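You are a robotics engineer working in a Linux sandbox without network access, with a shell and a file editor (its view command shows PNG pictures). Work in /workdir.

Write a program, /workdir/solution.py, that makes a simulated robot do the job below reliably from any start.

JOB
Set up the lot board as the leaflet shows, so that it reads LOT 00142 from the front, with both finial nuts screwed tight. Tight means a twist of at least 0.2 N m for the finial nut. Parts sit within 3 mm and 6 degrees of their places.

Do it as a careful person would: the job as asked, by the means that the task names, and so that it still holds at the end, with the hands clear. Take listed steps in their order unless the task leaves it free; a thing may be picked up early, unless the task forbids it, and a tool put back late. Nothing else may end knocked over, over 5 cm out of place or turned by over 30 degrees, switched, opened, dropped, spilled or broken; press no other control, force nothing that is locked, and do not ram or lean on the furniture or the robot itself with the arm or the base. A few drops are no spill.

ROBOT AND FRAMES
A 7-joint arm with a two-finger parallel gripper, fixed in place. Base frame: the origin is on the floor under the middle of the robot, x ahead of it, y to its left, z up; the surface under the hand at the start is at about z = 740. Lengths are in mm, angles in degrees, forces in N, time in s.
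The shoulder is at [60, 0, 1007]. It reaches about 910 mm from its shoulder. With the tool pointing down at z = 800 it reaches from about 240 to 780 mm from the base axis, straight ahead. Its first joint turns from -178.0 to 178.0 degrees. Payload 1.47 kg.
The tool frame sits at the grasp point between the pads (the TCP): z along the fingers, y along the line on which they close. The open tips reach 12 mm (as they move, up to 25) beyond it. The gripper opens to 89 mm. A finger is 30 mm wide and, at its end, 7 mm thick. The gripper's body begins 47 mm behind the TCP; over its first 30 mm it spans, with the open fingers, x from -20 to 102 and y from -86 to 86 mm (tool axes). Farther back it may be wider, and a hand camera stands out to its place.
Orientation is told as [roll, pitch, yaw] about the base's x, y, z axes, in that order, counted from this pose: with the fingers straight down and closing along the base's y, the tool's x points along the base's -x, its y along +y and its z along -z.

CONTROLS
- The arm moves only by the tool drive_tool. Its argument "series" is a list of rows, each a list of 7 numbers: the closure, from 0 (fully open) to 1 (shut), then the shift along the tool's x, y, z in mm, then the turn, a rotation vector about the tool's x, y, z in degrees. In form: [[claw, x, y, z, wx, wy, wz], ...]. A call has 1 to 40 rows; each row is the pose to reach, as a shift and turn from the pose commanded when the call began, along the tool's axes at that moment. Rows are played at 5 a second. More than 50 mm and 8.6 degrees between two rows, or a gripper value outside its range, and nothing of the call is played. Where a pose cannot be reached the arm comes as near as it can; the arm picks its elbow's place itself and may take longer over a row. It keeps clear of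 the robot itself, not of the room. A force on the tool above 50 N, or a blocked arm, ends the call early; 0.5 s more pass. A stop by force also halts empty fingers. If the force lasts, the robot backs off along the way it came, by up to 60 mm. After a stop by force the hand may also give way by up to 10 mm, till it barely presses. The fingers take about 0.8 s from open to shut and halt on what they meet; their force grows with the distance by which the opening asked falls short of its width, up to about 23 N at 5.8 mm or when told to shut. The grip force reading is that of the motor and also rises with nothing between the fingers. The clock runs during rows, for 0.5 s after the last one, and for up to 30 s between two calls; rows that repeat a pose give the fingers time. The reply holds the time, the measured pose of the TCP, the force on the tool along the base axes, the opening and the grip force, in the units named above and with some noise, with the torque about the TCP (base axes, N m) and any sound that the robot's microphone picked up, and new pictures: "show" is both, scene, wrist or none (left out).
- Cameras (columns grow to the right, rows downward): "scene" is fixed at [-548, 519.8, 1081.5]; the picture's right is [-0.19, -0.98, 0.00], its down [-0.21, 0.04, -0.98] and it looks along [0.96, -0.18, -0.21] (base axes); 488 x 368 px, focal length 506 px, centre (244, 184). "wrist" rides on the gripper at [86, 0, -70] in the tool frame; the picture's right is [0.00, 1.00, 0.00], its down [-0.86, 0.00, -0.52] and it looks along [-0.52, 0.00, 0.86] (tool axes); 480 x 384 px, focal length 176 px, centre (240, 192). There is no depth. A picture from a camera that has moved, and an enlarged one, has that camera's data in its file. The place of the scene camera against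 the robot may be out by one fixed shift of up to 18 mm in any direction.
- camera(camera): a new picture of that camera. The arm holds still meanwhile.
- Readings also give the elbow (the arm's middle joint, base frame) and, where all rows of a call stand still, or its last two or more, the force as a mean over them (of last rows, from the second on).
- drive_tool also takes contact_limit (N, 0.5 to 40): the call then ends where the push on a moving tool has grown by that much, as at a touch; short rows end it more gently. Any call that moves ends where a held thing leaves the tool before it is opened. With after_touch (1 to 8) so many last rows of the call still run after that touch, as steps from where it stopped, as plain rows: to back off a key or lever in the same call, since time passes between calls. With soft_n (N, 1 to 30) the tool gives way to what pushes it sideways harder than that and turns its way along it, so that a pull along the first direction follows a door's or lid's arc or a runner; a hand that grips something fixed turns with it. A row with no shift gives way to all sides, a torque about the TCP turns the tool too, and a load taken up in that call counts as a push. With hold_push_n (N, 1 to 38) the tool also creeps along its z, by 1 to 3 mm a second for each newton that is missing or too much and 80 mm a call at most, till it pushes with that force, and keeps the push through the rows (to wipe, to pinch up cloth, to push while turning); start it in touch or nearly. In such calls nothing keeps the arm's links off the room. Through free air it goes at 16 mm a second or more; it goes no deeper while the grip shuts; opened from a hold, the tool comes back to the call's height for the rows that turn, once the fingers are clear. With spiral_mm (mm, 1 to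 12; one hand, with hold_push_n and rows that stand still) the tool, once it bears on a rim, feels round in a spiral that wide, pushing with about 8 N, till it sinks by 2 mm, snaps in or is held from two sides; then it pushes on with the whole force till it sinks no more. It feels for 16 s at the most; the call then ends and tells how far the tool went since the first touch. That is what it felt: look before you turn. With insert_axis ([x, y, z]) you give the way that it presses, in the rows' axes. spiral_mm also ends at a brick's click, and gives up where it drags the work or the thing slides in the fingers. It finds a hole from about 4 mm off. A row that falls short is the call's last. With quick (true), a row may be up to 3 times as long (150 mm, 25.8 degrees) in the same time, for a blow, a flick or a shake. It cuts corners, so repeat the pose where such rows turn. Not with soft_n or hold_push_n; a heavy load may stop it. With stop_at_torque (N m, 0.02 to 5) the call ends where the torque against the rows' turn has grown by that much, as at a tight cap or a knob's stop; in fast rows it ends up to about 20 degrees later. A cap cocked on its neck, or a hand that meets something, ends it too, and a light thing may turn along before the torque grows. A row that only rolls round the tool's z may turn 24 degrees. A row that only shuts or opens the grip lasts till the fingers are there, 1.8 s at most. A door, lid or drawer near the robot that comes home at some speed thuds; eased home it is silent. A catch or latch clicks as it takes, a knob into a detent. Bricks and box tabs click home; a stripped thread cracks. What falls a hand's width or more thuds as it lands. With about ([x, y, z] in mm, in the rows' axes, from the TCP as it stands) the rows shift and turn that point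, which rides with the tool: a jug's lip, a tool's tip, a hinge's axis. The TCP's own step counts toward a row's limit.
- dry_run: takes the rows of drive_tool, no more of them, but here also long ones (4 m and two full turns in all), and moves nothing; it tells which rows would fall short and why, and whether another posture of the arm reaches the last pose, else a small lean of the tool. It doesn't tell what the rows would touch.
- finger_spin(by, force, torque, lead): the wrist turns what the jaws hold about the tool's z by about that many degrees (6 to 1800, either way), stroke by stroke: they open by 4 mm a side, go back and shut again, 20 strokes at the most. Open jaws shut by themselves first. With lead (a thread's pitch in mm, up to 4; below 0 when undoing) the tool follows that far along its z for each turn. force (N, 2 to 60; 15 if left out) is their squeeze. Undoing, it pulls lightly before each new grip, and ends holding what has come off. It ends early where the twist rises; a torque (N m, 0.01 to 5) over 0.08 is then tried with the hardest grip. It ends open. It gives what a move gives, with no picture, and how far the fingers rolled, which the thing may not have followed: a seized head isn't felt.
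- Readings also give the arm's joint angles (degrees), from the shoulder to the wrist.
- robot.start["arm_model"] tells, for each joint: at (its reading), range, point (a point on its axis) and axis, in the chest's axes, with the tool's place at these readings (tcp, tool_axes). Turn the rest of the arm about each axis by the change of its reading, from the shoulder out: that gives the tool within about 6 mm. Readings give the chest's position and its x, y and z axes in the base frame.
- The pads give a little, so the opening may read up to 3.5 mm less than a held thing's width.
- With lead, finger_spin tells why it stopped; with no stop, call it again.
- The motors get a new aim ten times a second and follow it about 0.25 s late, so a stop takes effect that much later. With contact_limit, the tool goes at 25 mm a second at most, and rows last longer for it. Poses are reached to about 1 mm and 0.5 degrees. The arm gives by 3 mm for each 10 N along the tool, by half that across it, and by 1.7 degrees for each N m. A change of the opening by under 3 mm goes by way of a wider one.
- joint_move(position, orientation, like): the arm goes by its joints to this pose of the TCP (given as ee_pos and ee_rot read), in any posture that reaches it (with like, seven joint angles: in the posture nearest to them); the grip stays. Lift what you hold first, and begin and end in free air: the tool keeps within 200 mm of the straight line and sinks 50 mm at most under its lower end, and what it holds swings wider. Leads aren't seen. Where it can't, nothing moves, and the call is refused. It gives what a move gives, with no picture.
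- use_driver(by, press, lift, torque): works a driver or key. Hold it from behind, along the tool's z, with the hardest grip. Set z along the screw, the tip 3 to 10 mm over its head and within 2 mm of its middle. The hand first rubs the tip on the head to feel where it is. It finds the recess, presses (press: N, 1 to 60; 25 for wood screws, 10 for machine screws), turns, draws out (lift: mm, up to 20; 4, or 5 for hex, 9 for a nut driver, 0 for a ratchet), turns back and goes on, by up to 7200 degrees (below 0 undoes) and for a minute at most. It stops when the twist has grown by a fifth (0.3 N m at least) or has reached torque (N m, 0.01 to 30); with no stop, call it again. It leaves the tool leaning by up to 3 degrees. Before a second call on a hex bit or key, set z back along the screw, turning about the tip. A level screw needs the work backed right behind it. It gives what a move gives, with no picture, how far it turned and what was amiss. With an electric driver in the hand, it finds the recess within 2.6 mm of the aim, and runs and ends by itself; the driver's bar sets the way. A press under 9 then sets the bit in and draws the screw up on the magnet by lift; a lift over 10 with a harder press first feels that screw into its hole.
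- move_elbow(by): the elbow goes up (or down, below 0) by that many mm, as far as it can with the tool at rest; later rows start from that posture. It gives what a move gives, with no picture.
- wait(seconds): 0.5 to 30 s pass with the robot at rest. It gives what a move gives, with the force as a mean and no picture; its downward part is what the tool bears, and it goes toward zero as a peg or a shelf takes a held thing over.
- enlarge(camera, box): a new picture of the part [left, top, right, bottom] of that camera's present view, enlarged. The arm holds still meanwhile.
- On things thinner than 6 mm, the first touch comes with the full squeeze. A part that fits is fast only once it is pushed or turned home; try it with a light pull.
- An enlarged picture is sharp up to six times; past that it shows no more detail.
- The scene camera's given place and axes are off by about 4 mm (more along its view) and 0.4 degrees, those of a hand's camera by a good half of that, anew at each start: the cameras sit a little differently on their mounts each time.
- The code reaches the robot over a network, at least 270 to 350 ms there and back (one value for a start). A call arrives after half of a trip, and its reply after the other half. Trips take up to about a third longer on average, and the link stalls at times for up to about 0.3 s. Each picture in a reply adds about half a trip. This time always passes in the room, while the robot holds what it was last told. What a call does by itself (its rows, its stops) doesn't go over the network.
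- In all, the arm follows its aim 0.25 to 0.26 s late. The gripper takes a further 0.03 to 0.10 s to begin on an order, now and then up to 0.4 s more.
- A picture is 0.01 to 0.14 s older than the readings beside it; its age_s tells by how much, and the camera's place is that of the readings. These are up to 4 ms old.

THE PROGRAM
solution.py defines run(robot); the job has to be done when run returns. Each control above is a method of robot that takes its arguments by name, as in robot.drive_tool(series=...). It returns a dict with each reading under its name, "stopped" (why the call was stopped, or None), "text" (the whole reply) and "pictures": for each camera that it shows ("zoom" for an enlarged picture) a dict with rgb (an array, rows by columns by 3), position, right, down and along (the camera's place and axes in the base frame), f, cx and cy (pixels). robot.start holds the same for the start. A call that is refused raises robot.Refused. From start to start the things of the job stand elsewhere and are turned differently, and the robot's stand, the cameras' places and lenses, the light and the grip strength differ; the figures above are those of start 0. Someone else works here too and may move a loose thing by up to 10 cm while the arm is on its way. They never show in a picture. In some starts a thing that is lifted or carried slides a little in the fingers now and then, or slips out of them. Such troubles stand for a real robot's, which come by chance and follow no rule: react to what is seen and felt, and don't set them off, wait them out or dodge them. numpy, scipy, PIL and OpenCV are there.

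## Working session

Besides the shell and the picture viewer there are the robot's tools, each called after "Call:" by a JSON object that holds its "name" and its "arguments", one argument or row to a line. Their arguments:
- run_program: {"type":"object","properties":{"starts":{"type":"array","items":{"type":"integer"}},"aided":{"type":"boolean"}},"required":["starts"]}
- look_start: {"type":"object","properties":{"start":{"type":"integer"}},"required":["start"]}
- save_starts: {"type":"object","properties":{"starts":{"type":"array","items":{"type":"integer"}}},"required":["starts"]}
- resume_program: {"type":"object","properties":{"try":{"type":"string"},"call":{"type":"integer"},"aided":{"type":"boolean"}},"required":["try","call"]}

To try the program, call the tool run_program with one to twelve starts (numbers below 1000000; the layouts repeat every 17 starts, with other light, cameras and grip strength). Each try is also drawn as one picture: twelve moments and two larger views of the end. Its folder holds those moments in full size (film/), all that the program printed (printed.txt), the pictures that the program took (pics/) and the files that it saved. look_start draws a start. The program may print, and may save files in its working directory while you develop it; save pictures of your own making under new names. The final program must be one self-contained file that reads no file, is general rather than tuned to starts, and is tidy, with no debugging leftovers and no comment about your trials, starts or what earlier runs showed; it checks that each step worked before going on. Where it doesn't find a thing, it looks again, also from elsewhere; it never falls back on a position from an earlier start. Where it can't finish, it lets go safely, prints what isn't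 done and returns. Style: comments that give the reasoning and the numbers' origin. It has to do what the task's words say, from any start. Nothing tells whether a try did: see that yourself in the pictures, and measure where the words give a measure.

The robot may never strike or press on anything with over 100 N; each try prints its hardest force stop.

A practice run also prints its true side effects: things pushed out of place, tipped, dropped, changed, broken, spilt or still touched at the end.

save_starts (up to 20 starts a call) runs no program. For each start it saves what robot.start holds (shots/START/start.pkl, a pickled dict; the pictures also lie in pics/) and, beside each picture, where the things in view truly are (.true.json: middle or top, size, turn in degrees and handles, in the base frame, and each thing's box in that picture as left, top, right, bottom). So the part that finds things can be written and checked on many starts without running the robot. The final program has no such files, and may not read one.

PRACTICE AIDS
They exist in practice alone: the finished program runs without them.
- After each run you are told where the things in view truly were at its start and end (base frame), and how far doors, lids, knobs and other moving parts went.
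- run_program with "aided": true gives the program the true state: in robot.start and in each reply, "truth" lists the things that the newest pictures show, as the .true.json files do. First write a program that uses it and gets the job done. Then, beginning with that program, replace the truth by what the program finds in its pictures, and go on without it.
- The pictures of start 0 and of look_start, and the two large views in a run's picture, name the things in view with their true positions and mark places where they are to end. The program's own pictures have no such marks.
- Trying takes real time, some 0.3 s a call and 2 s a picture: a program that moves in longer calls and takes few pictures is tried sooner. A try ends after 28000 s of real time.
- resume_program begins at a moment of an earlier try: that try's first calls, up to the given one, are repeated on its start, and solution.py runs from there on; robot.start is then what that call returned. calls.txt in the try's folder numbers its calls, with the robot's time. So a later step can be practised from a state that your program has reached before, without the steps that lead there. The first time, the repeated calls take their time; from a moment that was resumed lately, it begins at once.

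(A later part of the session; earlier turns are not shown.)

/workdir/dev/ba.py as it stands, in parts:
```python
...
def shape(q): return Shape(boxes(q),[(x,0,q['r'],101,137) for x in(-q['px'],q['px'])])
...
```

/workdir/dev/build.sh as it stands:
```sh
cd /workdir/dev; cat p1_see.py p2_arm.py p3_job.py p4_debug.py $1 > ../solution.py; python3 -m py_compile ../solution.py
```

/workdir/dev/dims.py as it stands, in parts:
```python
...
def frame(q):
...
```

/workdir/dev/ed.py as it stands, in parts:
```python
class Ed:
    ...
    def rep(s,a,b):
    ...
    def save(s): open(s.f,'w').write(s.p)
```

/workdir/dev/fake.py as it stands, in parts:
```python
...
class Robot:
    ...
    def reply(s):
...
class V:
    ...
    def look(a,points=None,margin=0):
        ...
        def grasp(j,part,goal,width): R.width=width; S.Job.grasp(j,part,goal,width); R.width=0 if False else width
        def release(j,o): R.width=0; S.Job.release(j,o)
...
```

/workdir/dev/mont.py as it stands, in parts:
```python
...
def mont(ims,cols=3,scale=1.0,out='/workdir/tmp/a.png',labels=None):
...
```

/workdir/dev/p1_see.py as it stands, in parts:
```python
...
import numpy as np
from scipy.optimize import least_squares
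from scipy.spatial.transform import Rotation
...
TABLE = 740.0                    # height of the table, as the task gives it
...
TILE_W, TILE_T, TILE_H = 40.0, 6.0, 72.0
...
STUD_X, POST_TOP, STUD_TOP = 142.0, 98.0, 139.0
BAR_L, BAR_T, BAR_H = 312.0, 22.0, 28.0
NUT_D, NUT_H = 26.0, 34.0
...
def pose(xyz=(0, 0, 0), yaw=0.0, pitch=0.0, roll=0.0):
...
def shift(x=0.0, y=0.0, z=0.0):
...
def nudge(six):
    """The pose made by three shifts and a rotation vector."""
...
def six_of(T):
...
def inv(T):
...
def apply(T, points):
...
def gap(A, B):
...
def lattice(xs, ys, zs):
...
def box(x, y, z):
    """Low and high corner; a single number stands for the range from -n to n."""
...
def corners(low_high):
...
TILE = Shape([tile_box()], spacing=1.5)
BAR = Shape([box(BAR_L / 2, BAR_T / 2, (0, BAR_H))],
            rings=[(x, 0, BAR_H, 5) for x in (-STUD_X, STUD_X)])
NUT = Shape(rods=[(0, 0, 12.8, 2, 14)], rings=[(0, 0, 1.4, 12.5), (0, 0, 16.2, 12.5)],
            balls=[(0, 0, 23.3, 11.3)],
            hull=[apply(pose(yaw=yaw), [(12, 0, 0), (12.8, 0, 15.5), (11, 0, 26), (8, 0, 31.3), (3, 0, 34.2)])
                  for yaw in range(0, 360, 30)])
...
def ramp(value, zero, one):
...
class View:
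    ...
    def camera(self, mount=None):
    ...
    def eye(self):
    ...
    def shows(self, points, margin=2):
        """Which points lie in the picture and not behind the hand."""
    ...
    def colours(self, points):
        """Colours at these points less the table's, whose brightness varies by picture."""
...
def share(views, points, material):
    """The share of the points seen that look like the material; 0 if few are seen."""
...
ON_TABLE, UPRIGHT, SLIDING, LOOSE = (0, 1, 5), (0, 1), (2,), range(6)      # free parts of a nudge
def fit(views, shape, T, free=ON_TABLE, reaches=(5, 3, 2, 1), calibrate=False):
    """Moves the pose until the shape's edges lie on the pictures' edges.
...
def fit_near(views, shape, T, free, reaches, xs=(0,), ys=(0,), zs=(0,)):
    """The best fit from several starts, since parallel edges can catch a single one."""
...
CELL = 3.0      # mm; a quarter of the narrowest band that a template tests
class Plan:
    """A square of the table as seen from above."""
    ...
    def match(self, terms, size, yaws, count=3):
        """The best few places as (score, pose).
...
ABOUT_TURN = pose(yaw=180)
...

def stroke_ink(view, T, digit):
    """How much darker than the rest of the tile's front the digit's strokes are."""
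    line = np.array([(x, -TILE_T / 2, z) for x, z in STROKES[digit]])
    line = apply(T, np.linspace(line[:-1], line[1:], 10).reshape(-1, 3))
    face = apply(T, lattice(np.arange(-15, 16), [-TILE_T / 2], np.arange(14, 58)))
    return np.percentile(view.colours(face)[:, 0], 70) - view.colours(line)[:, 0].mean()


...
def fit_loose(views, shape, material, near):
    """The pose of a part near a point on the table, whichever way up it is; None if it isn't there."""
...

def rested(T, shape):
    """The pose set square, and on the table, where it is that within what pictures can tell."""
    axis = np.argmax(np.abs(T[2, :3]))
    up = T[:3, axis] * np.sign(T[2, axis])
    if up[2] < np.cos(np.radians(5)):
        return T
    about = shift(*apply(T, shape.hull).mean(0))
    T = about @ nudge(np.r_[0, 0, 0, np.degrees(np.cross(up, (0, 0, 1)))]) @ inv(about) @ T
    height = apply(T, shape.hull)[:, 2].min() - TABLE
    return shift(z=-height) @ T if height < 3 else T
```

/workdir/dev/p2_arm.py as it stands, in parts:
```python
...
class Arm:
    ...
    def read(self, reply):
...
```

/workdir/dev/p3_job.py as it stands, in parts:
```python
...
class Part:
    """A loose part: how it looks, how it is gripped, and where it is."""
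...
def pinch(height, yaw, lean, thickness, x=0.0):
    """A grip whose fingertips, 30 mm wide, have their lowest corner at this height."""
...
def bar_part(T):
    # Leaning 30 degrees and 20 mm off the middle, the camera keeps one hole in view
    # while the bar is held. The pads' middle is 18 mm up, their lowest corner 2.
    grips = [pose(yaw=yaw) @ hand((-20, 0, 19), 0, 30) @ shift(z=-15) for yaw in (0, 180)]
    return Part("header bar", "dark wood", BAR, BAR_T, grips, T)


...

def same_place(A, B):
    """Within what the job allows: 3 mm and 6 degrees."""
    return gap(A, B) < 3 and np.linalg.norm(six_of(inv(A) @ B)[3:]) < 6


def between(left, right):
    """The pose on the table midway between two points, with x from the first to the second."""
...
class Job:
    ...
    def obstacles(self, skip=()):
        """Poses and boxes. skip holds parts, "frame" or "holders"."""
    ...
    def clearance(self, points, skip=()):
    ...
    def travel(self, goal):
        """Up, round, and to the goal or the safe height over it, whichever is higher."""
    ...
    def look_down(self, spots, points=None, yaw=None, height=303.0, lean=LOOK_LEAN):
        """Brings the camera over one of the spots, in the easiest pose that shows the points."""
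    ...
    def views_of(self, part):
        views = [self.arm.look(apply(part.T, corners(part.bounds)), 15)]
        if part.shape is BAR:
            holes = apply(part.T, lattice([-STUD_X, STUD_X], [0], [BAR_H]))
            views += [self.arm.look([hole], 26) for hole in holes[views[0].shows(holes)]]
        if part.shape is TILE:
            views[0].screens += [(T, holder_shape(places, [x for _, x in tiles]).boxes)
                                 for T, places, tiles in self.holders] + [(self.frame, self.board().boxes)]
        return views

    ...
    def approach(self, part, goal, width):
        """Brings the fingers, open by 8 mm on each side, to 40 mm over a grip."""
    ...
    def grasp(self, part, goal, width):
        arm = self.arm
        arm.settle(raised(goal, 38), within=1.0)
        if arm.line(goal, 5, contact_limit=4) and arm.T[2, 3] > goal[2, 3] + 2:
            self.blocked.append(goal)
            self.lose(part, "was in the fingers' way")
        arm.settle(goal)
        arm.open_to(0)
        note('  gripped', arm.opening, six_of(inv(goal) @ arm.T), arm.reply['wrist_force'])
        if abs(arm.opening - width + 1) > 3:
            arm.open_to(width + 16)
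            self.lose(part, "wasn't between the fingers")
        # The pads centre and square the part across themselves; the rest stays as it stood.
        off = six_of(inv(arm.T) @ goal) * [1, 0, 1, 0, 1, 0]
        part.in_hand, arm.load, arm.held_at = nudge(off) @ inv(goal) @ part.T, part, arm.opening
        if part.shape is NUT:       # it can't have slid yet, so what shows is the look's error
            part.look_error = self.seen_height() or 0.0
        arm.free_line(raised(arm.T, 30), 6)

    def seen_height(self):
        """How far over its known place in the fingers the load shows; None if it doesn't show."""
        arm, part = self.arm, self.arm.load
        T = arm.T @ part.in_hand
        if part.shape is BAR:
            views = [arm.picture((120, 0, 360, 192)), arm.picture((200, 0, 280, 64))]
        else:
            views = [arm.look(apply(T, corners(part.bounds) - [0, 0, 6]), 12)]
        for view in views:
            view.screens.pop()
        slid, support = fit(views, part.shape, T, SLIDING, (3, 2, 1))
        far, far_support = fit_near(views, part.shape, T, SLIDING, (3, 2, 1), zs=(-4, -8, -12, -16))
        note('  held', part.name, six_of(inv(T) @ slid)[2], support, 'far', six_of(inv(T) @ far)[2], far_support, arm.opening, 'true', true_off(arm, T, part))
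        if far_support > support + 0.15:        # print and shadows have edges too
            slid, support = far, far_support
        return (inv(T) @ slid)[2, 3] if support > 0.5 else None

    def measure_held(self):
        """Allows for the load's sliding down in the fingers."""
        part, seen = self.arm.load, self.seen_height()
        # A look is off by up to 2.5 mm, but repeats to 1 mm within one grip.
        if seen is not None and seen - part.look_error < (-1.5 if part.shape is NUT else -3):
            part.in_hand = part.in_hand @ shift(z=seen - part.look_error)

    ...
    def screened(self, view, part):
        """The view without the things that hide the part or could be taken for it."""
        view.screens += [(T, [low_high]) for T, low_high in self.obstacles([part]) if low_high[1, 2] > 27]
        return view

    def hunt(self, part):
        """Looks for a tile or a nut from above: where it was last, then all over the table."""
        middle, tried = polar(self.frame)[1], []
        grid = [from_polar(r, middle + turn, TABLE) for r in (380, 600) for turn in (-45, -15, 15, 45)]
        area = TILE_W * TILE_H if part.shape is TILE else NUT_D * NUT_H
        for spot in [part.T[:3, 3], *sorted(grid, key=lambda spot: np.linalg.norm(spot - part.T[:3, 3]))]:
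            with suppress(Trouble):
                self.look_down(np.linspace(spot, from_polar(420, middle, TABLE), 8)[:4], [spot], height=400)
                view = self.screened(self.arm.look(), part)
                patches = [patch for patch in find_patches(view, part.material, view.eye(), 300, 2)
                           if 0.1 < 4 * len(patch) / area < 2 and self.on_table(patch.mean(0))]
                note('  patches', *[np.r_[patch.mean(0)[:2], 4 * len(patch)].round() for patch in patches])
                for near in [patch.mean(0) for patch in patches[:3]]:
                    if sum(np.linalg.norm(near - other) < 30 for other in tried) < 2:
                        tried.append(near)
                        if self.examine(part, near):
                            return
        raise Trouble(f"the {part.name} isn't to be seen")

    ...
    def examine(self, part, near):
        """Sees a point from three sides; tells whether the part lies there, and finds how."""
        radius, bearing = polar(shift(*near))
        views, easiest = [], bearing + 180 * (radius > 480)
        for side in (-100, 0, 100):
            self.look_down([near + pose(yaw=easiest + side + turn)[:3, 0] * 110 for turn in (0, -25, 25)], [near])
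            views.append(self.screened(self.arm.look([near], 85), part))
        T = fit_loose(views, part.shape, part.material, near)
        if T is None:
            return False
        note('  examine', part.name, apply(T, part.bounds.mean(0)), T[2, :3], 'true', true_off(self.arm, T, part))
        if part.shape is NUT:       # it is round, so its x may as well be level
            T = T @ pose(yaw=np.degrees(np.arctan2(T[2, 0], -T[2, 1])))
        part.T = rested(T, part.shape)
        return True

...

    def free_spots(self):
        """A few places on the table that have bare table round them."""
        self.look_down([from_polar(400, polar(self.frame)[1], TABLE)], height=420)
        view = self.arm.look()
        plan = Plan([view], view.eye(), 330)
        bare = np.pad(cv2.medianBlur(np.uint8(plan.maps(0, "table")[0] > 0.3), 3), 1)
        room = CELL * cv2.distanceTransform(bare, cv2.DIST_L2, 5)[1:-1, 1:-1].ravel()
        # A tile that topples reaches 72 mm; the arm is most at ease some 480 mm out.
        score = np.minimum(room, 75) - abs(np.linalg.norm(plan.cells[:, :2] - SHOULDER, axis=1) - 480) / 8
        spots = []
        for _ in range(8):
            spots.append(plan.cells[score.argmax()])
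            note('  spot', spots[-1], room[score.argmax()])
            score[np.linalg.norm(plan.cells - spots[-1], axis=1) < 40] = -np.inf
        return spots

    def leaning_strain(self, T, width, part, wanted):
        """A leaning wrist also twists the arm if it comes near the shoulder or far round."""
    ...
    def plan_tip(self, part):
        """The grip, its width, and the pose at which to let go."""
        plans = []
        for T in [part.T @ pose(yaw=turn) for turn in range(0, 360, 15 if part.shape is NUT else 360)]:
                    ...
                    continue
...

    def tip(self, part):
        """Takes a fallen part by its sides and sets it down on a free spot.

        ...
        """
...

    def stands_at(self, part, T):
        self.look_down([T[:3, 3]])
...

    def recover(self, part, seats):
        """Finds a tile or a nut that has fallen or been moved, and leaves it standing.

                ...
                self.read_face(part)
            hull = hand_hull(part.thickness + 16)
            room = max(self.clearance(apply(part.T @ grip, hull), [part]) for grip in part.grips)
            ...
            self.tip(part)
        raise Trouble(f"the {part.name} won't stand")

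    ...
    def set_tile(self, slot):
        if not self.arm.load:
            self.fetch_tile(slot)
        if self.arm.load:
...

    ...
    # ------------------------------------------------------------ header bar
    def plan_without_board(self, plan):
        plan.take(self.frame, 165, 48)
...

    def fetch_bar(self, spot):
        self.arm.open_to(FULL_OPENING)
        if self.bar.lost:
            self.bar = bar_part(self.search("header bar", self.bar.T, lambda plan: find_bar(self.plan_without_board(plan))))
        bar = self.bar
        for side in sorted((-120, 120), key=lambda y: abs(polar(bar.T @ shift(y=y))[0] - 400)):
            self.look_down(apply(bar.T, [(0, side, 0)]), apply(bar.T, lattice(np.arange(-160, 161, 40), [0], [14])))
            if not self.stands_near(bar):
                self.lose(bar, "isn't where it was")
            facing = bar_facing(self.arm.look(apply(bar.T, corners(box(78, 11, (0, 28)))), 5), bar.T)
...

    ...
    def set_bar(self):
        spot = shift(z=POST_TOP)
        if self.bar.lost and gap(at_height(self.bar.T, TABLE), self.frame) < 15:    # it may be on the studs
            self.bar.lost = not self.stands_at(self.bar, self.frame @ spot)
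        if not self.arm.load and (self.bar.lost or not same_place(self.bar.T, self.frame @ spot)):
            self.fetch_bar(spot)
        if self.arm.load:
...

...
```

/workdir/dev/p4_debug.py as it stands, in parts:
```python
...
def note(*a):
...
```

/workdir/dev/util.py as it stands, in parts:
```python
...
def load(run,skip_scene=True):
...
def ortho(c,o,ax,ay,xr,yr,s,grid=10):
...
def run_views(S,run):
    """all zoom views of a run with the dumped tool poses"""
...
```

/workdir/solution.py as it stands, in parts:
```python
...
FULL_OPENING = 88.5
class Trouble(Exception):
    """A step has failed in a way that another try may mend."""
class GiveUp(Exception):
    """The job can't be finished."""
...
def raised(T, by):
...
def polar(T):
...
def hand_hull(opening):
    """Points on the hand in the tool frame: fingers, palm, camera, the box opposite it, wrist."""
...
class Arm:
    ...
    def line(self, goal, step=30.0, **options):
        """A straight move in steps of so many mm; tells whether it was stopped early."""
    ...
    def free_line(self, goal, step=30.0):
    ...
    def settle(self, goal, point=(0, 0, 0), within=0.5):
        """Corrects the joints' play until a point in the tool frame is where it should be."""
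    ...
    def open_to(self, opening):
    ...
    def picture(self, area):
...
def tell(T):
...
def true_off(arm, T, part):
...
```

View /workdir/tmp/a.png

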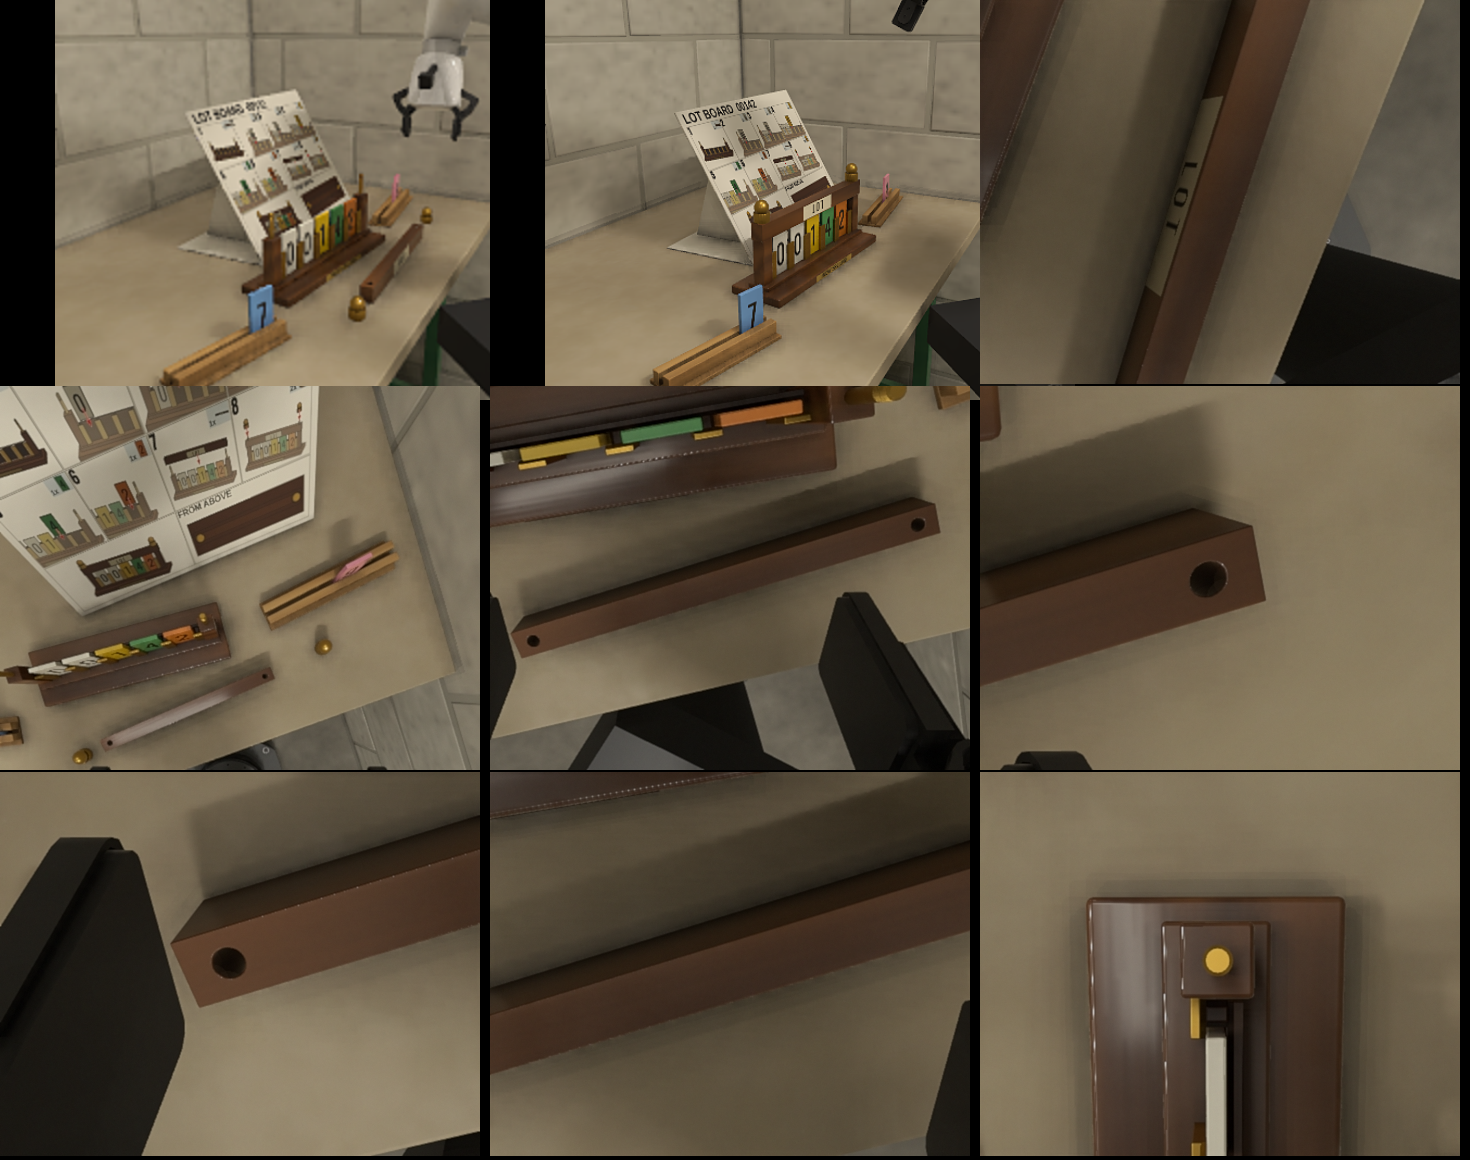

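```bash
cd /workdir
ls -d runs/031*; cat dev/e5.py; python3 - <<'E'
import glob
from PIL import Image
fs=[sorted(glob.glob(d+'/film/*.png'))[-1] for d in sorted(glob.glob('runs/031*'))]+[sorted(glob.glob('runs/039_start124/film/*.png'))[-1]]
W=Image.new('RGB',(1590,1200))
for k,f in enumerate(fs): W.paste(Image.open(f).convert('RGB').crop((55,0,585,400)),(530*(k%3),400*(k//3)))
W.save('tmp/a.png'); print(fs)
E
```

```text
runs/031_start72
runs/031_start73
runs/031_start74
runs/031_start75
runs/031_start76
runs/031_start77


# practice harness: picks a part and lets go of it in mid-carry, again and again
_rng = np.random.default_rng()


def drop(self, spot):
    arm, part = self.arm, self.arm.load
    goal = self.frame @ spot @ inv(part.in_hand)
    up = at_height(arm.T, self.safe_height(arm.T))
    arm.free_line(up)
    path = arm.swing_path(at_height(goal, self.safe_height(goal)))
    k = max(1, int(_rng.uniform(0.15, 1.0) * len(path)))
    if k > 3:
        arm.follow(path[:k - 3])
    rest = [within_reach(T) for T in path[max(0, k - 3):k + 3]]
    wide = 1 - (arm.opening + 8) / FULL_OPENING
    rows = [[float(1 if i < 2 else wide), *map(float, six_of(inv(arm.T) @ T))] for i, T in enumerate(rest)]
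    arm.ask(self.robot.drive_tool, series=rows)
    arm.claw, arm.load = wide, None
    part.T, part.lost = arm.T @ part.in_hand, True
    note('FORCED', part.name, k, len(path), tell(part.T), arm.reply['time_s'])


def trial(robot):
    job = Job(robot)
    job.persist(job.survey)
    job.persist(job.calibrate)
    try:
        for n in range(ROUNDS + 1):
            if KIND == 'nut':
                x = STUD_X * (-1) ** n
                spot = pose((x, 0, POST_TOP + BAR_H), 180 * (x < 0))
                job.bar_on = True
                job.nut = job.nut or job.nuts[0]
                job.persist(job.fetch_nut, x, spot)
            elif KIND == 'bar':
                spot = shift(z=POST_TOP)
                job.persist(job.fetch_bar, spot)
            else:
                slot = int(robot.start['ee_pos'][0]) % 5
                spot = shift(slot_x(slot), 0, SLOT_FLOOR)
                job.persist(job.fetch_tile, slot)
            note('HELD', job.arm.reply['time_s'])
            if n < ROUNDS and job.arm.load:
                drop(job, spot)
        print('all rounds done')
    except GiveUp as why:
        print('gave up in round', n, why)
    job.stand_clear()


run = logged(trial)
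KIND, ROUNDS = 'tile', 3


def persist(self, step, *args):
    for _ in range(4):
        try:
            if self.arm.load and self.arm.load.lost:
                self.put_back()
            return step(*args)
        except Trouble as why:
            note('TROUBLE', why, tell(self.arm.T), self.arm.reply['time_s'])
    raise GiveUp("three times")


Job.persist = persist
['runs/031_start72/film/11_188s.png', 'runs/031_start73/film/11_164s.png', 'runs/031_start74/film/11_340s.png', 'runs/031_start75/film/11_175s.png', 'runs/031_start76/film/11_175s.png', 'runs/031_start77/film/11_467s.png', 'runs/039_start124/film/11_614s.png']
```

View /workdir/tmp/a.png

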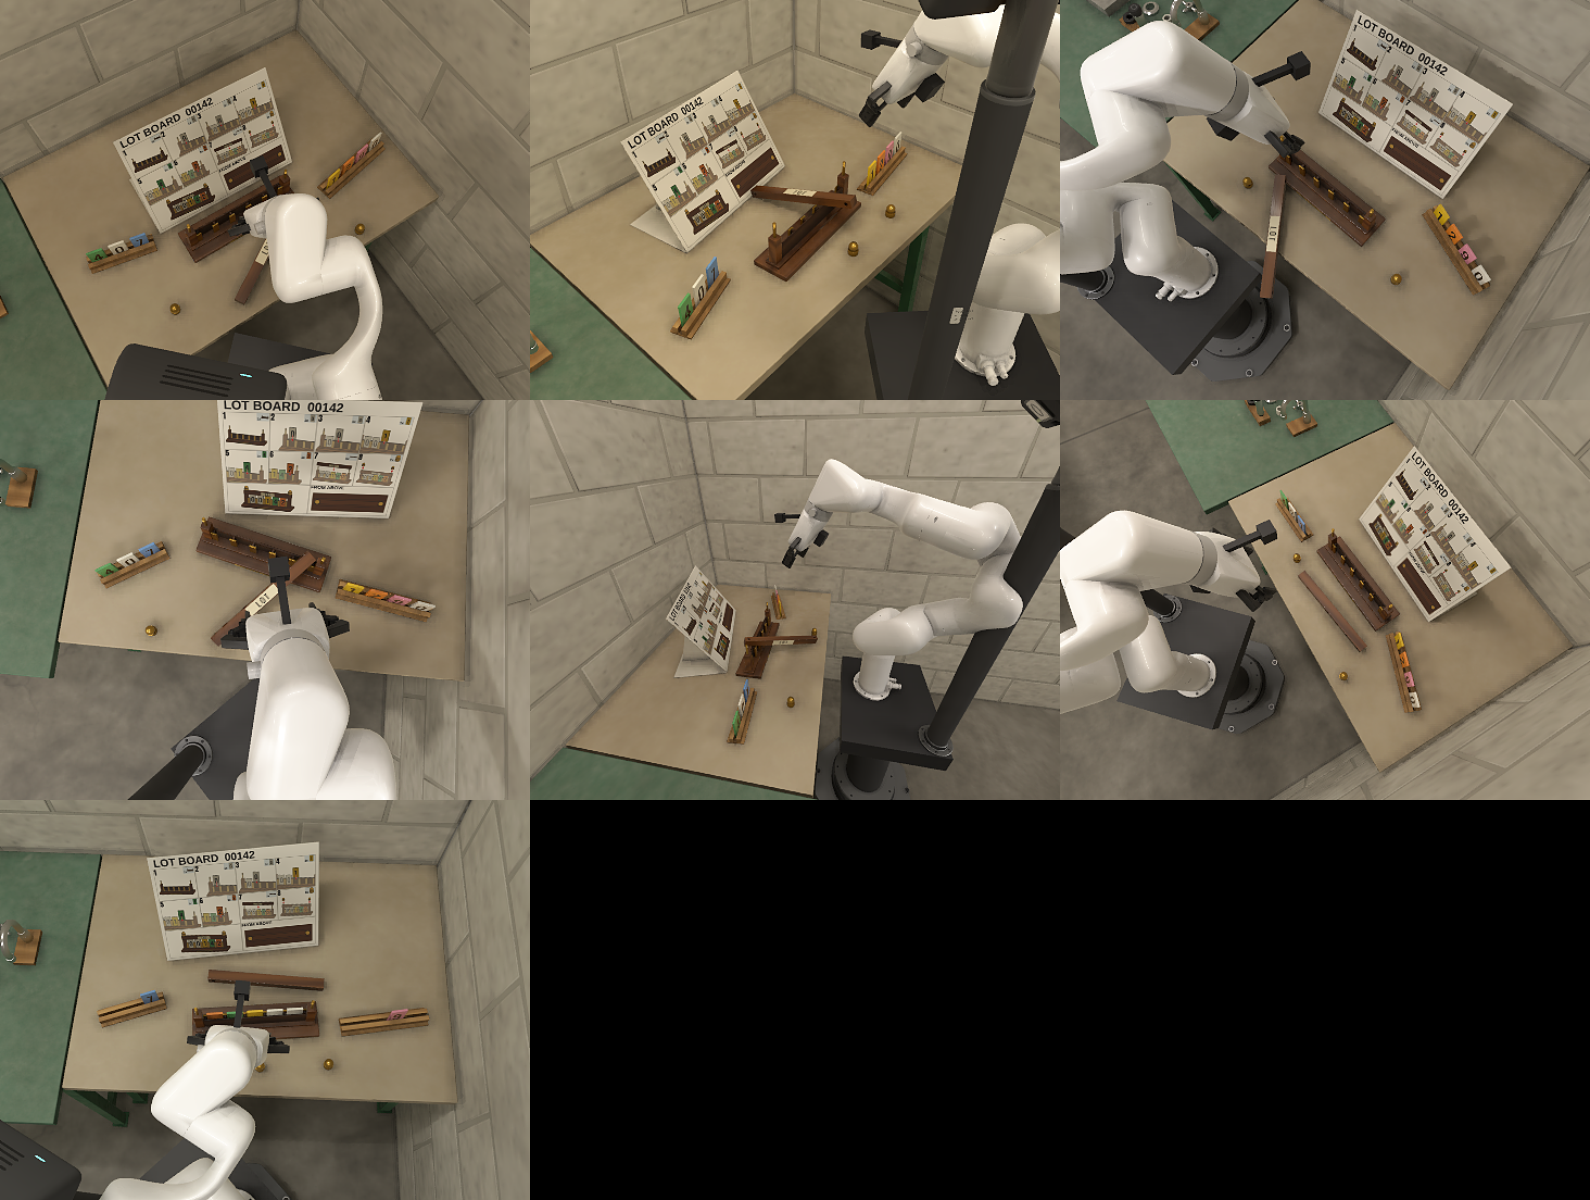

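```bash
cd /workdir; python3 - <<'E'
import glob,re
for d in sorted(glob.glob('runs/0[23]*')):
    n=int(d[5:8])
    if n not in (24,25,29,33,34,38,39): continue
    try: L=open(d+'/log.txt').read().split('\n')
    except: continue
    out=[];part=''
    for l in L:
        m=re.match(r'\s*grip (\w+)',l)
        if m: part=m.group(1)[0]
        m=re.match(r'\s*true \[(.*)\]',l)
        if m:
            v=eval(m.group(1))
            if abs(v[2])>2.5 or abs(v[0])>2: out.append(f'{part}:true z{v[2]:.0f} x{v[0]:.0f}')
        m=re.match(r'\s*held (\w+) \w+ (\S+) (\S+) far (\S+) (\S+)',l)
        if m:
            a,s,b,t=map(float,m.groups()[1:]); v=b if t>s+.15 else a
            if v<-3: out.append(f'{m.group(1)[0]}:held {v:.0f}')
        if l.startswith('DROP'): out.append(part+':DROP')
        if 'aim True' in l: out.append(part+':touched')
    if out: print(d[5:],' | '.join(out))
E
for r in 039_start124 039_start119; do grep -n -i -B6 -A2 "left the tool\|leaves\|slipp" runs/$r/calls.txt | cut -c1-200 | head -40; done; sed -n 1,5p runs/039_start124/calls.txt
```

```text
024_start60 t:held -8 | t:DROP
024_start67 t:held -14 | t:DROP
024_start68 t:held -6 | t:held -6
024_start69 t:held -15 | t:DROP
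024_start71 t:held -6
025_start60 t:true z-12 x-1 | h:true z-4 x-1 | f:DROP
025_start62 t:true z-4 x-1 | f:held -4
025_start66 t:true z-4 x0
025_start67 t:true z-7 x0
029_start73 t:true z-4 x0 | t:true z-3 x1 | t:true z0 x-2 | h:DROP
033_start78 t:true z0 x-2
033_start79 t:true z-7 x0 | t:true z-0 x2
033_start84 t:true z-3 x2 | t:true z-5 x-0 | h:true z-3 x0
033_start85 t:true z-6 x0 | f:DROP
033_start86 t:true z-11 x-0 | t:true z-6 x-1 | h:true z-3 x-1 | f:DROP | f:held -3
033_start88 t:true z-3 x-1 | h:held -20
034_start90 f:DROP
034_start98 f:held -4 | f:touched | f:held -4 | f:touched | f:touched
038_start113 f:DROP
039_start116 f:DROP
039_start119 h:DROP
039_start121 f:DROP | f:DROP
039_start124 h:DROP | h:DROP
1 1.7 s drive_tool
2 3.9 s drive_tool
3 7.1 s joint_move
4 9.1 s drive_tool
5 9.4 s enlarge
```

```bash
cd /workdir/dev; cat > t20.py <<'E'
import sys,glob,re,types,numpy as np,cv2
from util import *
def module():
    src=''.join(open('/workdir/dev/'+f).read() for f in ('p1_see.py','p2_arm.py','p3_job.py'))
    S=types.ModuleType('S'); S.note=lambda *a:None; exec(src,S.__dict__); return S
def plate_views(S,run):
    """the facing pictures of a run, with the bar's pose then"""
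    L=open(f'/workdir/runs/{run}/log.txt').read()
    m=re.findall(r'measure header bar (\[.*?\]).*\npaler (\S+) (\w+)',L)
    V=run_views(S,run); out=[]
    for p,pal,front in m:
        p=eval(p); T=S.pose(p[:3],p[3])
        c=[i for i,v in enumerate(V) if not v.e['load'] and abs(abs(S.apply(S.inv(T),v.eye())[1])-120)<15 and abs(S.apply(S.inv(T),v.eye())[0])<15 and abs(v.eye()[2]-1043)<6]
        g=[i for i in c if i+1 not in c]
        if g: out.append((V[g[min(len(out),len(g)-1)]],T,float(pal),front=='True'))
    return out
if __name__=='__main__':
    S=module(); ims=[]
    for d in sorted(glob.glob('/workdir/runs/039*')):
        for v,T,pal,front in plate_views(S,d.split('/')[-1])[:1]:
            if pal<.35: continue
            if not front: T=T@S.ABOUT_TURN
            c=v.camera(); pic=dict(rgb=v.rgb,position=c[:3,3],right=c[:3,0],down=c[:3,1],along=c[:3,2],f=v.f,cx=v.centre[0],cy=v.centre[1])
            ims.append(ortho(pic,S.apply(T,(0,-11,0)),T[:3,0],T[:3,2],(-50,50),(-2,30),8,5))
    mont(ims,2)
E
python3 t20.py
```

```text
(no output)
```

View /workdir/tmp/a.png

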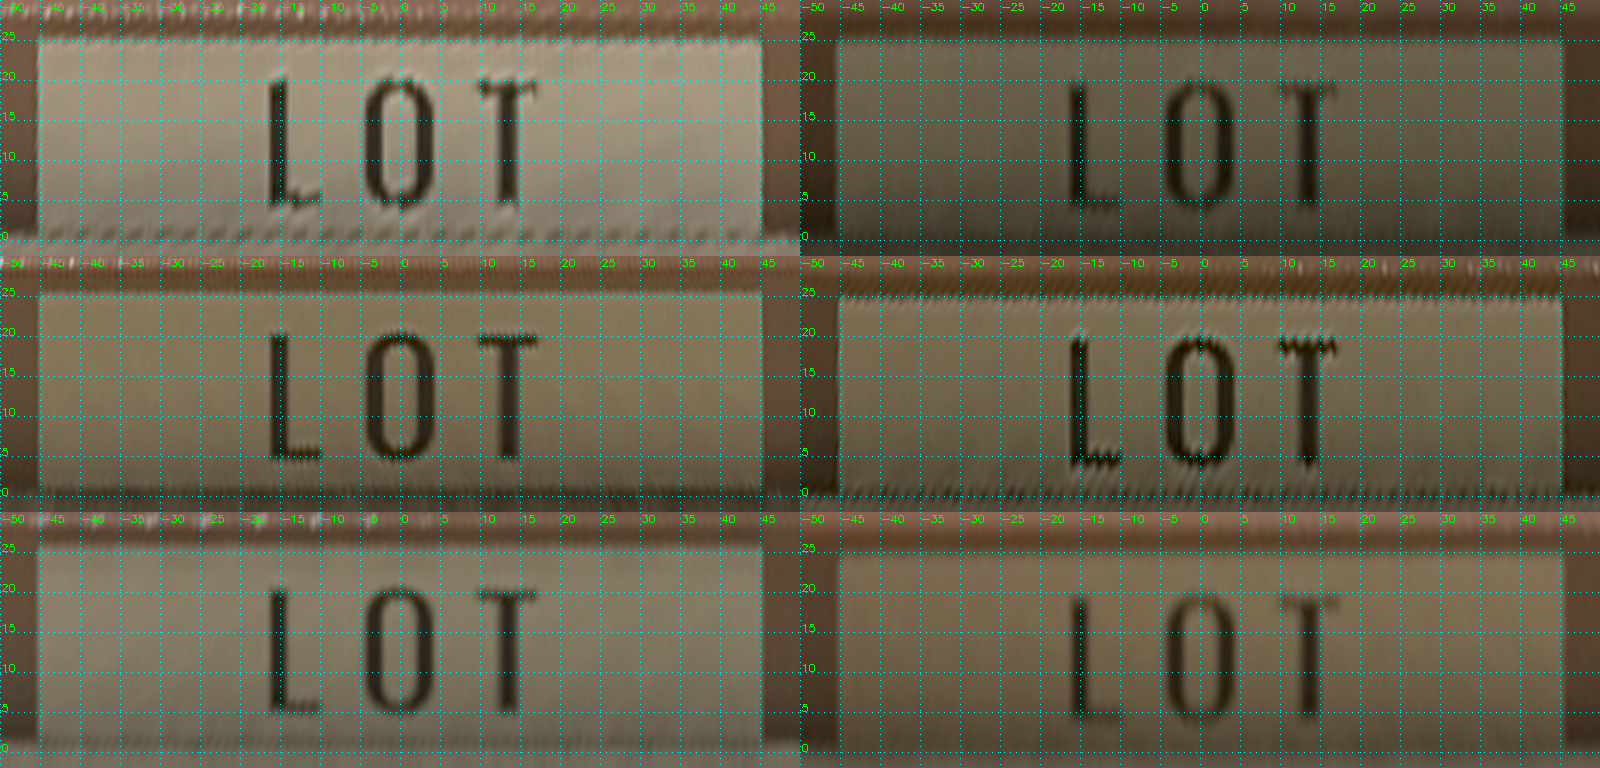

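```bash
cd /workdir/dev; cp p1_see.py p1_b039.py; cp p3_job.py p3_b039.py; python3 -c "import scipy;print(scipy.__version__)"; cat ed.py; python3 - <<'E'
from ed import Ed
e=Ed('p1_see.py')
e.rep("from scipy.optimize import least_squares","from scipy.optimize import differential_evolution, least_squares")
e.rep("rings=[(x, 0, BAR_H, 5) for x in (-STUD_X, STUD_X)])","rings=[(x, 0, z, 5) for x in (-STUD_X, STUD_X) for z in (0, BAR_H)])")
e.rep('''def stroke_ink(view, T, digit):''','''def letters_upright(view, T):
    """Whether the word on the bar's front is the right way up; None if no word shows there.

    The stem of the L lies 15.1 mm from the middle of the O, the stem of the T only 13.4.
    """
    xs = np.arange(-21, 21, 0.2)
    points = apply(T, lattice(xs, [-BAR_T / 2], np.arange(10, 18)))
    light = np.median(view.colours(points)[:, 0].reshape(len(xs), -1), 1)
    inks = ramp(light - np.median(light), -0.15, -0.45) * (abs(xs - [[-14], [0], [14]]) < 7)
    note('  letters', inks.sum(1) * 0.2, inks @ xs / (inks.sum(1) + 1e-9))
    if not view.shows(points).all() or inks.sum(1).min() < 4:       # a stem covers 10 samples
        return None
    left, middle, right = inks @ xs / inks.sum(1)
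    return middle - left > right - middle if abs(right - left - 28.5) < 1.5 else None


def stroke_ink(view, T, digit):''')
e.rep('''def rested(T, shape):''','''def bar_middle(views, near):
    """The pose of the bar's middle, at any height and slope, as the colours tell it; not its roll."""
    half, along = 402, np.r_[-150:-45:10, 50:155:10]        # the plate is left out, being pale
    maps = [np.subtract(*Plan([view], near, half).maps(0, "dark wood", "table")) for view in views]
    inside, beside = lattice(along, [-7, 7], [0]), lattice(along, [-28, 28], [0])
    beyond = lattice([-175, -168, 168, 175], [-7, 0, 7], [0])
    probes = np.vstack([inside, beside, beyond])
    weights = np.repeat([1, -0.3, -0.5], [len(inside), len(beside), len(beyond)])

    def misfit(guesses):
        turns = Rotation.from_euler("yz", guesses[:2:-1].T, degrees=True).as_matrix()
        points, total = probes @ turns.transpose(0, 2, 1) + guesses[:3].T[:, None], 0
        for view, wood in zip(views, maps):
            eye = view.eye() - near
            cast = eye[:2] + (points[..., :2] - eye[:2]) * eye[2] / (eye[2] - points[..., 2:])
            cells = np.clip(np.rint((cast + half) / CELL).astype(int), 0, len(wood) - 1)
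            total -= wood[cells[..., 0], cells[..., 1]] @ weights
        return total + 3 * np.maximum(0, BAR_T / 2 - 3 - points[:, :len(inside), 2].min(1))     # not in the table

    best = differential_evolution(misfit, [(-160, 160), (-160, 160), (8, 130), (-20, 200), (-30, 30)], "rand1bin",
                                  popsize=80, tol=0.005, seed=0, polish=False, updating="deferred", vectorized=True)
    return pose(near + best.x[:3], *best.x[3:])


def fit_loose_bar(views, near):
    """The pose of a bar near a point on the table, however it lies; None if it isn't there."""
    middle = bar_middle(views, near)
    fits = [fit_near(views, BAR, middle @ pose(roll=roll) @ shift(z=-BAR_H / 2), LOOSE, (6, 4, 2, 1), (-5, 5))
            for roll in range(0, 180, 30)]
    T, support = max(fits, key=lambda result: result[1])
    colour = share(views, apply(middle, lattice(np.r_[-150:-50:4, 50:150:4], [0], [0])), "dark wood")
    note('  loose bar', apply(T, (0, 0, 14)), T[2, :3], six_of(inv(middle) @ T @ shift(z=14)), np.array([f[1] for f in fits]), colour)
    return T if support > 0.45 and colour > 0.4 else None


def rested(T, shape):''')
e.between('''    if up[2] < np.cos(np.radians(5)):''','''    height = apply(T, shape.hull)''','''    about = shift(*apply(T, shape.hull).mean(0))
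    square = about @ nudge(np.r_[0, 0, 0, np.degrees(np.cross(up, (0, 0, 1)))]) @ inv(about) @ T
    if up[2] < np.cos(np.radians(5)) or np.abs(apply(square - T, shape.hull)).max() > 3:
        return T
''')
e.save()
E
tail -16 p1_see.py
```

```text
1.16.1
class Ed:
    def __init__(s,f): s.f='/workdir/dev/'+f; s.p=open(s.f).read()
    def rep(s,a,b):
        assert s.p.count(a)==1,(s.p.count(a),a); s.p=s.p.replace(a,b); return s
    def between(s,a,b,new):
        assert s.p.count(a)==1,(s.p.count(a),a)
        i=s.p.index(a); j=s.p.index(b,i+1); s.p=s.p[:i]+new+s.p[j:]; return s
    def save(s): open(s.f,'w').write(s.p)
    T, support = max(fits, key=lambda result: result[1])
    colour = share(views, apply(middle, lattice(np.r_[-150:-50:4, 50:150:4], [0], [0])), "dark wood")
    note('  loose bar', apply(T, (0, 0, 14)), T[2, :3], six_of(inv(middle) @ T @ shift(z=14)), np.array([f[1] for f in fits]), colour)
    return T if support > 0.45 and colour > 0.4 else None


def rested(T, shape):
    """The pose set square, and on the table, where it is that within what pictures can tell."""
    axis = np.argmax(np.abs(T[2, :3]))
    up = T[:3, axis] * np.sign(T[2, axis])
    about = shift(*apply(T, shape.hull).mean(0))
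    square = about @ nudge(np.r_[0, 0, 0, np.degrees(np.cross(up, (0, 0, 1)))]) @ inv(about) @ T
    if up[2] < np.cos(np.radians(5)) or np.abs(apply(square - T, shape.hull)).max() > 3:
        return T
    height = apply(T, shape.hull)[:, 2].min() - TABLE
    return shift(z=-height) @ T if height < 3 else T
```

```bash
cd /workdir/dev; python3 - <<'E'
from ed import Ed
e=Ed('p1_see.py')
e.rep('''    height = apply(T, shape.hull)[:, 2].min() - TABLE
    return shift(z=-height) @ T if height < 3 else T''','''    height = apply(square, shape.hull)[:, 2].min() - TABLE
    return shift(z=-height) @ square if height < 3 else square''')
e.save()
e=Ed('p3_job.py')
e.between('''    # Leaning 30 degrees and 20 mm off the middle''','''    return Part("header bar"''','''    # Upright over its middle the pads cover 26 of its 28 mm; leaning keeps the hand off other things.
    grips = [pinch(2, yaw, lean, BAR_T) for lean in (0, 15, -15) for yaw in (0, 180)]
''')
e.rep('''        if part.shape is NUT:       # it can't have slid yet''','''        if part.shape is not TILE:      # it can't have slid yet''')
e.between('''        if part.shape is BAR:
            views = [arm.picture((120''','''        slid, support = fit(views''','''        if part.shape is BAR:
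            views = [arm.picture((160, 0, 320, 128))]       # the stretch under the camera
        else:
            views = [arm.look(apply(T, corners(part.bounds) - [0, 0, 6]), 12)]
        views[0].screens.pop()
''')
e.rep("seen - part.look_error < (-1.5 if part.shape is NUT else -3):","seen - part.look_error < -1.5:")
e.rep('''        view.screens += [(T, [low_high]) for T, low_high in self.obstacles([part]) if low_high[1, 2] > 27]
''','''        low = 0 if part.shape is BAR else 27        # a small part may lie on the frame's base or a holder
        view.screens += [(T, [low_high]) for T, low_high in self.obstacles([part]) if low_high[1, 2] > low]
''')
e.rep('"""Looks for a tile or a nut from above: where','"""Looks for a part from above: where')
e.rep("area = TILE_W * TILE_H if part.shape is TILE else NUT_D * NUT_H","area = np.prod(np.sort(np.ptp(part.bounds, axis=0))[1:])        # of its largest side")
e.between('''        for side in (-100, 0, 100):''','''        if T is None:''','''        large = part.shape is BAR
        for side in (-100, 0, 100):
            self.look_down([near + pose(yaw=easiest + side + turn)[:3, 0] * 110 for turn in (0, -25, 25)],
                           near + lattice([-1, 0, 1], [-1, 0, 1], [0]) * 150 * large, height=400 if large else 303)
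            views.append(self.screened(self.arm.look(None if large else [near], 85), part))
        T = fit_loose_bar(views, near) if large else fit_loose(views, part.shape, part.material, near)
''')
e.rep('''    def free_spots(self):''','''    def read_plate(self, bar):
        """Turns the bar's pose to match its letters. Face down, which edge is its top stays a guess.

        Tells whether they showed.
        """
        for T in sorted((bar.T, bar.T @ ABOUT_TURN), key=lambda T: abs(polar(T @ shift(y=-120))[0] - 450)):
            if T[2, 1] > 0.5:
                bar.T = T
                continue
            letters = apply(T, corners(box(22, (-BAR_T / 2, 0), (0, BAR_H))))
            for x in (0, 70):       # from one place they may be hidden, or lost in glare
                with suppress(Trouble):
                    self.look_down(apply(T, lattice([x, -x], [-140, -100], [BAR_H / 2])), letters)
                    upright = letters_upright(self.arm.look(letters, 25), T)
                    if upright is not None:
                        bar.T = T if upright else T @ pose((0, 0, BAR_H), pitch=180)
                        return True
        return False

    def free_spots(self):''')
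e.between('''    def tip(self, part):''','''    def stands_at(''','''    def take_fallen(self, part, goal, width):
        try:
            self.approach(part, goal, width)
        except Trouble:
            self.blocked.append(goal)
            raise
        self.grasp(part, goal, width)
        note('  joints', self.arm.reply['joint angles'], 'true', true_off(self.arm, self.arm.T @ part.in_hand, part))

    def touch_down(self, end):
        arm = self.arm
        if not arm.line(raised(end, 8), 10, contact_limit=4):
            arm.settle(raised(end, 6))
            arm.line(raised(end, -3), 1, contact_limit=2.5)
        note('  joints', arm.reply['joint angles'], six_of(inv(end) @ arm.T), arm.opening, arm.reply['wrist_force'])
        arm.load.T = arm.T @ arm.load.in_hand

    def move_fallen(self, part, goal, width, end):
        self.take_fallen(part, goal, width)
        self.travel(end)
        self.touch_down(end)
        self.release(width + 16)

    def roll_strain(self, place, side, yaw, width, height):
        """How bad a place is for rolling the bar over to one side and gripping it again there."""
        ground = apply(place, lattice(np.arange(-160, 161, 20), [side * width / 2, -side * (width / 2 + height)], [5]))
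        room = min(self.clearance(ground, [self.bar]), apply(inv(self.table_edge), ground)[:, 1].min() - 15)
        poses = [*rolling(side, yaw, width, height), shift(y=-side * (width + height) / 2) @ pinch(2, yaw, 0, height)]
        return max(0, 15 - room) ** 2 + sum(self.leaning_strain(place @ T, width, self.bar, 15) for T in poses)

    def right_bar(self, bar):
        """Rolls the bar a quarter turn towards upright, or else moves it to where there is room."""
        arm = self.arm
        turn = max((0, 90, 180, -90), key=lambda turn: (bar.T @ pose(roll=turn))[2, 2])
        width, height = (BAR_H, BAR_T) if turn % 180 else (BAR_T, BAR_H)
        here = bar.T @ pose((0, 0, BAR_H / 2), roll=turn) @ shift(z=-height / 2)       # under its lowest face
        ways = [(side, yaw, width, height) for side in ((-1, 1) if turn == 180 else (turn // 90,)) for yaw in (0, 180)]

        def easiest(place):
            return min((self.roll_strain(place, *way), way) for way in ways)

        middle = apply(inv(self.table_edge), self.frame[:3, 3])[0]
        places = [self.table_edge @ pose((middle + x, y, 0), yaw)
                  for x, y, yaw in lattice(np.arange(-180, 181, 60), np.arange(70, 220, 45), np.arange(0, 360, 20))]
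        place = min(places, key=lambda place: easiest(place)[0])
        note('  right', turn, here[2, 3], easiest(here)[0], easiest(place)[0], tell(place))
        if turn and abs(here[2, 3] - TABLE) < 0.1 and here[2, 2] > 0.9999 and easiest(here)[0] < easiest(place)[0] + 40:
            goal, end, out = (here @ T for T in rolling(*easiest(here)[1]))
            self.take_fallen(bar, goal, width)
            arm.free_line(raised(end, 20))
            self.touch_down(end)
            arm.load = None
            arm.open_to(width + 5)      # any wider, the lower finger would press on the table
            arm.free_line(out, 4)
            note('  out', arm.reply['wrist_force'], arm.reply['joint angles'])
            arm.free_line(raised(out, 40))
            return arm.free_line(raised(goal, 80))
        # A shallow grip, and one that leans by 12 degrees, keep the hand further from the frame.
        grips = [pose(roll=roll) @ pinch(low, yaw, 0, width, x) for x in range(-75, 76, 25) for yaw in (0, 180)
                 for low, roll in ((2, 0), (height - 12, 0), (height - 12, -12), (height - 12, 12))]
        grips = [grip for grip in grips if self.clearance(apply(here @ grip, hand_hull(width + 16)), [bar]) > 1]
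        if not grips:
            raise GiveUp("the header bar has fallen where it can't be gripped")
        grip = min(grips, key=lambda grip: sum(self.leaning_strain(T @ grip, width, bar, 15) for T in (here, place))
                   + np.linalg.norm(grip[:3, 3] * [0.5, 1, 2]))
        note('  move', grip[:3, 3], self.clearance(apply(here @ grip, hand_hull(width + 16)), [bar]))
        self.move_fallen(bar, here @ grip, width, place @ grip)

''')
e.rep('''        """The grip, its width, and the pose at which to let go."""''','''        """For a fallen tile or nut: a grip on its sides, the width, and the pose at which to let go.

        Where the hand has room to lean, it leans over by a right angle, which stands the part
        up. Otherwise it lays the part flat, for a better grip next time.
        """''')
e.rep('"""Finds a tile or a nut that has fallen','"""Finds a part that has fallen')
e.between('''            hull = hand_hull(part.thickness + 16)''','''        raise Trouble(f"the {part.name} won't stand")''','''            known = part.shape is not BAR or self.read_plate(part)
            hull = hand_hull(part.thickness + 16)
            room = max(self.clearance(apply(part.T @ grip, hull), [part]) for grip in part.grips)
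            if known and part.T[2, 2] > 0.9999 and (seated or room > 2):
                part.lost = False
                return
            if part.shape is BAR:
                self.right_bar(part)
            else:
                self.move_fallen(part, *self.plan_tip(part))
''')
e.rep('''def same_place(A, B):''','''def rolling(side, yaw, width, height):
    """Tool poses that roll the bar over a lower edge: gripping, letting go, and drawing away.

    On its wider face it topples at 52 degrees. At 55, the lower finger still fits
    between it and the table, if it holds only the top 10 mm.
    """
    grip, edge = pinch(height - 10, yaw, 0, width), shift(y=-side * width / 2)
    tipped = edge @ pose(roll=55 * side) @ inv(edge) @ grip
    return grip, tipped, shift(0, -45 * side, 6) @ tipped


def same_place(A, B):''')
e.between('''    def plan_without_board(self, plan):''','''        for side in sorted((-120, 120)''','''    def fetch_bar(self, spot):
        """Takes the bar, unless it has fallen onto the studs."""
        bar = self.bar
        self.arm.open_to(FULL_OPENING)
        if bar.lost:
            self.recover(bar, [self.frame @ spot])
        if same_place(bar.T, self.frame @ spot):
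            return
''')
e.between('''        if self.bar.lost and gap(at_height''','''            self.fetch_bar(spot)''','''        if not self.arm.load:
''')
e.save()
E
cd ..; sh dev/build.sh; python3 -m pyflakes solution.py 2>&1 | head; sed -n 80,140p dev/fake.py
```

```text
python3.13: No module named pyflakes
        return V()
    S.Arm.look=look
    S.fit=lambda views,shape,T,*a,**k:(T,.9); S.fit_near=S.fit; S.front_brass=lambda *a:1; S.share=lambda *a:1
    S.hole_centre=S.stud_centre=lambda v,T:T[:3,3]; S.stroke_ink=lambda *a:1; S.bar_facing=lambda v,T:T
    S.tile_facing=lambda v,T:T@S.ABOUT_TURN if L['flip'] else T
    class Job(S.Job):
        def survey(j):
            j.stand_up(300,1170); j.frame,j.leaflet,j.walls,j.table_edge=L['F'],L['L'],[L['wall']],L['edge']
            j.bar=S.bar_part(L['B']); j.nuts=[S.nut_part(T) for T in L['N']]
            j.holders=[(L['H'][0],4,list(zip('0921',(-84,-28,28,84)))),(L['H'][1],3,list(zip('704',(-56,0,56))))]
        def calibrate(j):
            S.Job.calibrate(j); j.frame=L['F']
        def grasp(j,part,goal,width): R.width=width; S.Job.grasp(j,part,goal,width); R.width=0 if False else width
        def release(j,o): R.width=0; S.Job.release(j,o)
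        def lower(j,place,top,keys,to=-6.):
            return S.Job.lower(j,place,top,keys,max(to,7.3 if j.arm.load.shape is S.NUT else 0))
        def mount_bar(j,spot):
            ease=j.arm.ease; j.arm.ease=lambda g:ease(S.raised(g,max(0,-(g@j.arm.load.in_hand)[2,3]+740+98)))
            S.Job.mount_bar(j,spot); del j.arm.ease
        def press_home(j,top):
            line=j.arm.line
            j.arm.line=lambda g,step=30.,**o:line(S.raised(g,6) if step==2 else g,step,**o)
            h=S.Job.press_home(j,top); del j.arm.line; return h
        def persist(j,step,*a):
            R.stage=step.__name__[4:]+(str(int(a[0])) if a else '')
            try: step(*a)
            except S.Trouble as why: R.flag('TROUBLE '+str(why),0); raise S.GiveUp('x')
    job=R.job=Job(R); follow=job.arm.follow
    def fol(poses,**o):
        R.carrying=sys._getframe(1).f_code.co_name=='travel'; r=follow(poses,**o); R.carrying=False; return r
    job.arm.follow=fol
    S.fit_holder=lambda views,T,places,xs:next((T,.9,list(t)) for H,p,t in job.holders if p==places)
    try:
        for st in [(job.survey,),(job.calibrate,),*[(job.set_tile,k) for k in range(5)],(job.read_board,),(job.set_bar,),(job.set_nut,-142.),(job.set_nut,142.),(job.stand_clear,)]: job.persist(*st)
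    except S.GiveUp: pass
    return seed,R.bad
if __name__=='__main__':
    from multiprocessing import Pool
    seeds=range(int(sys.argv[1]),int(sys.argv[2])) if len(sys.argv)==3 and ',' not in sys.argv[1] else [int(s) for s in sys.argv[1].split(',') if s]
    n=0
    with Pool(2) as p:
        for seed,bad in p.imap(play,seeds):
            if bad: n+=1; print(seed,bad,flush=True)
    print(n,'of',len(seeds),'flagged')
```

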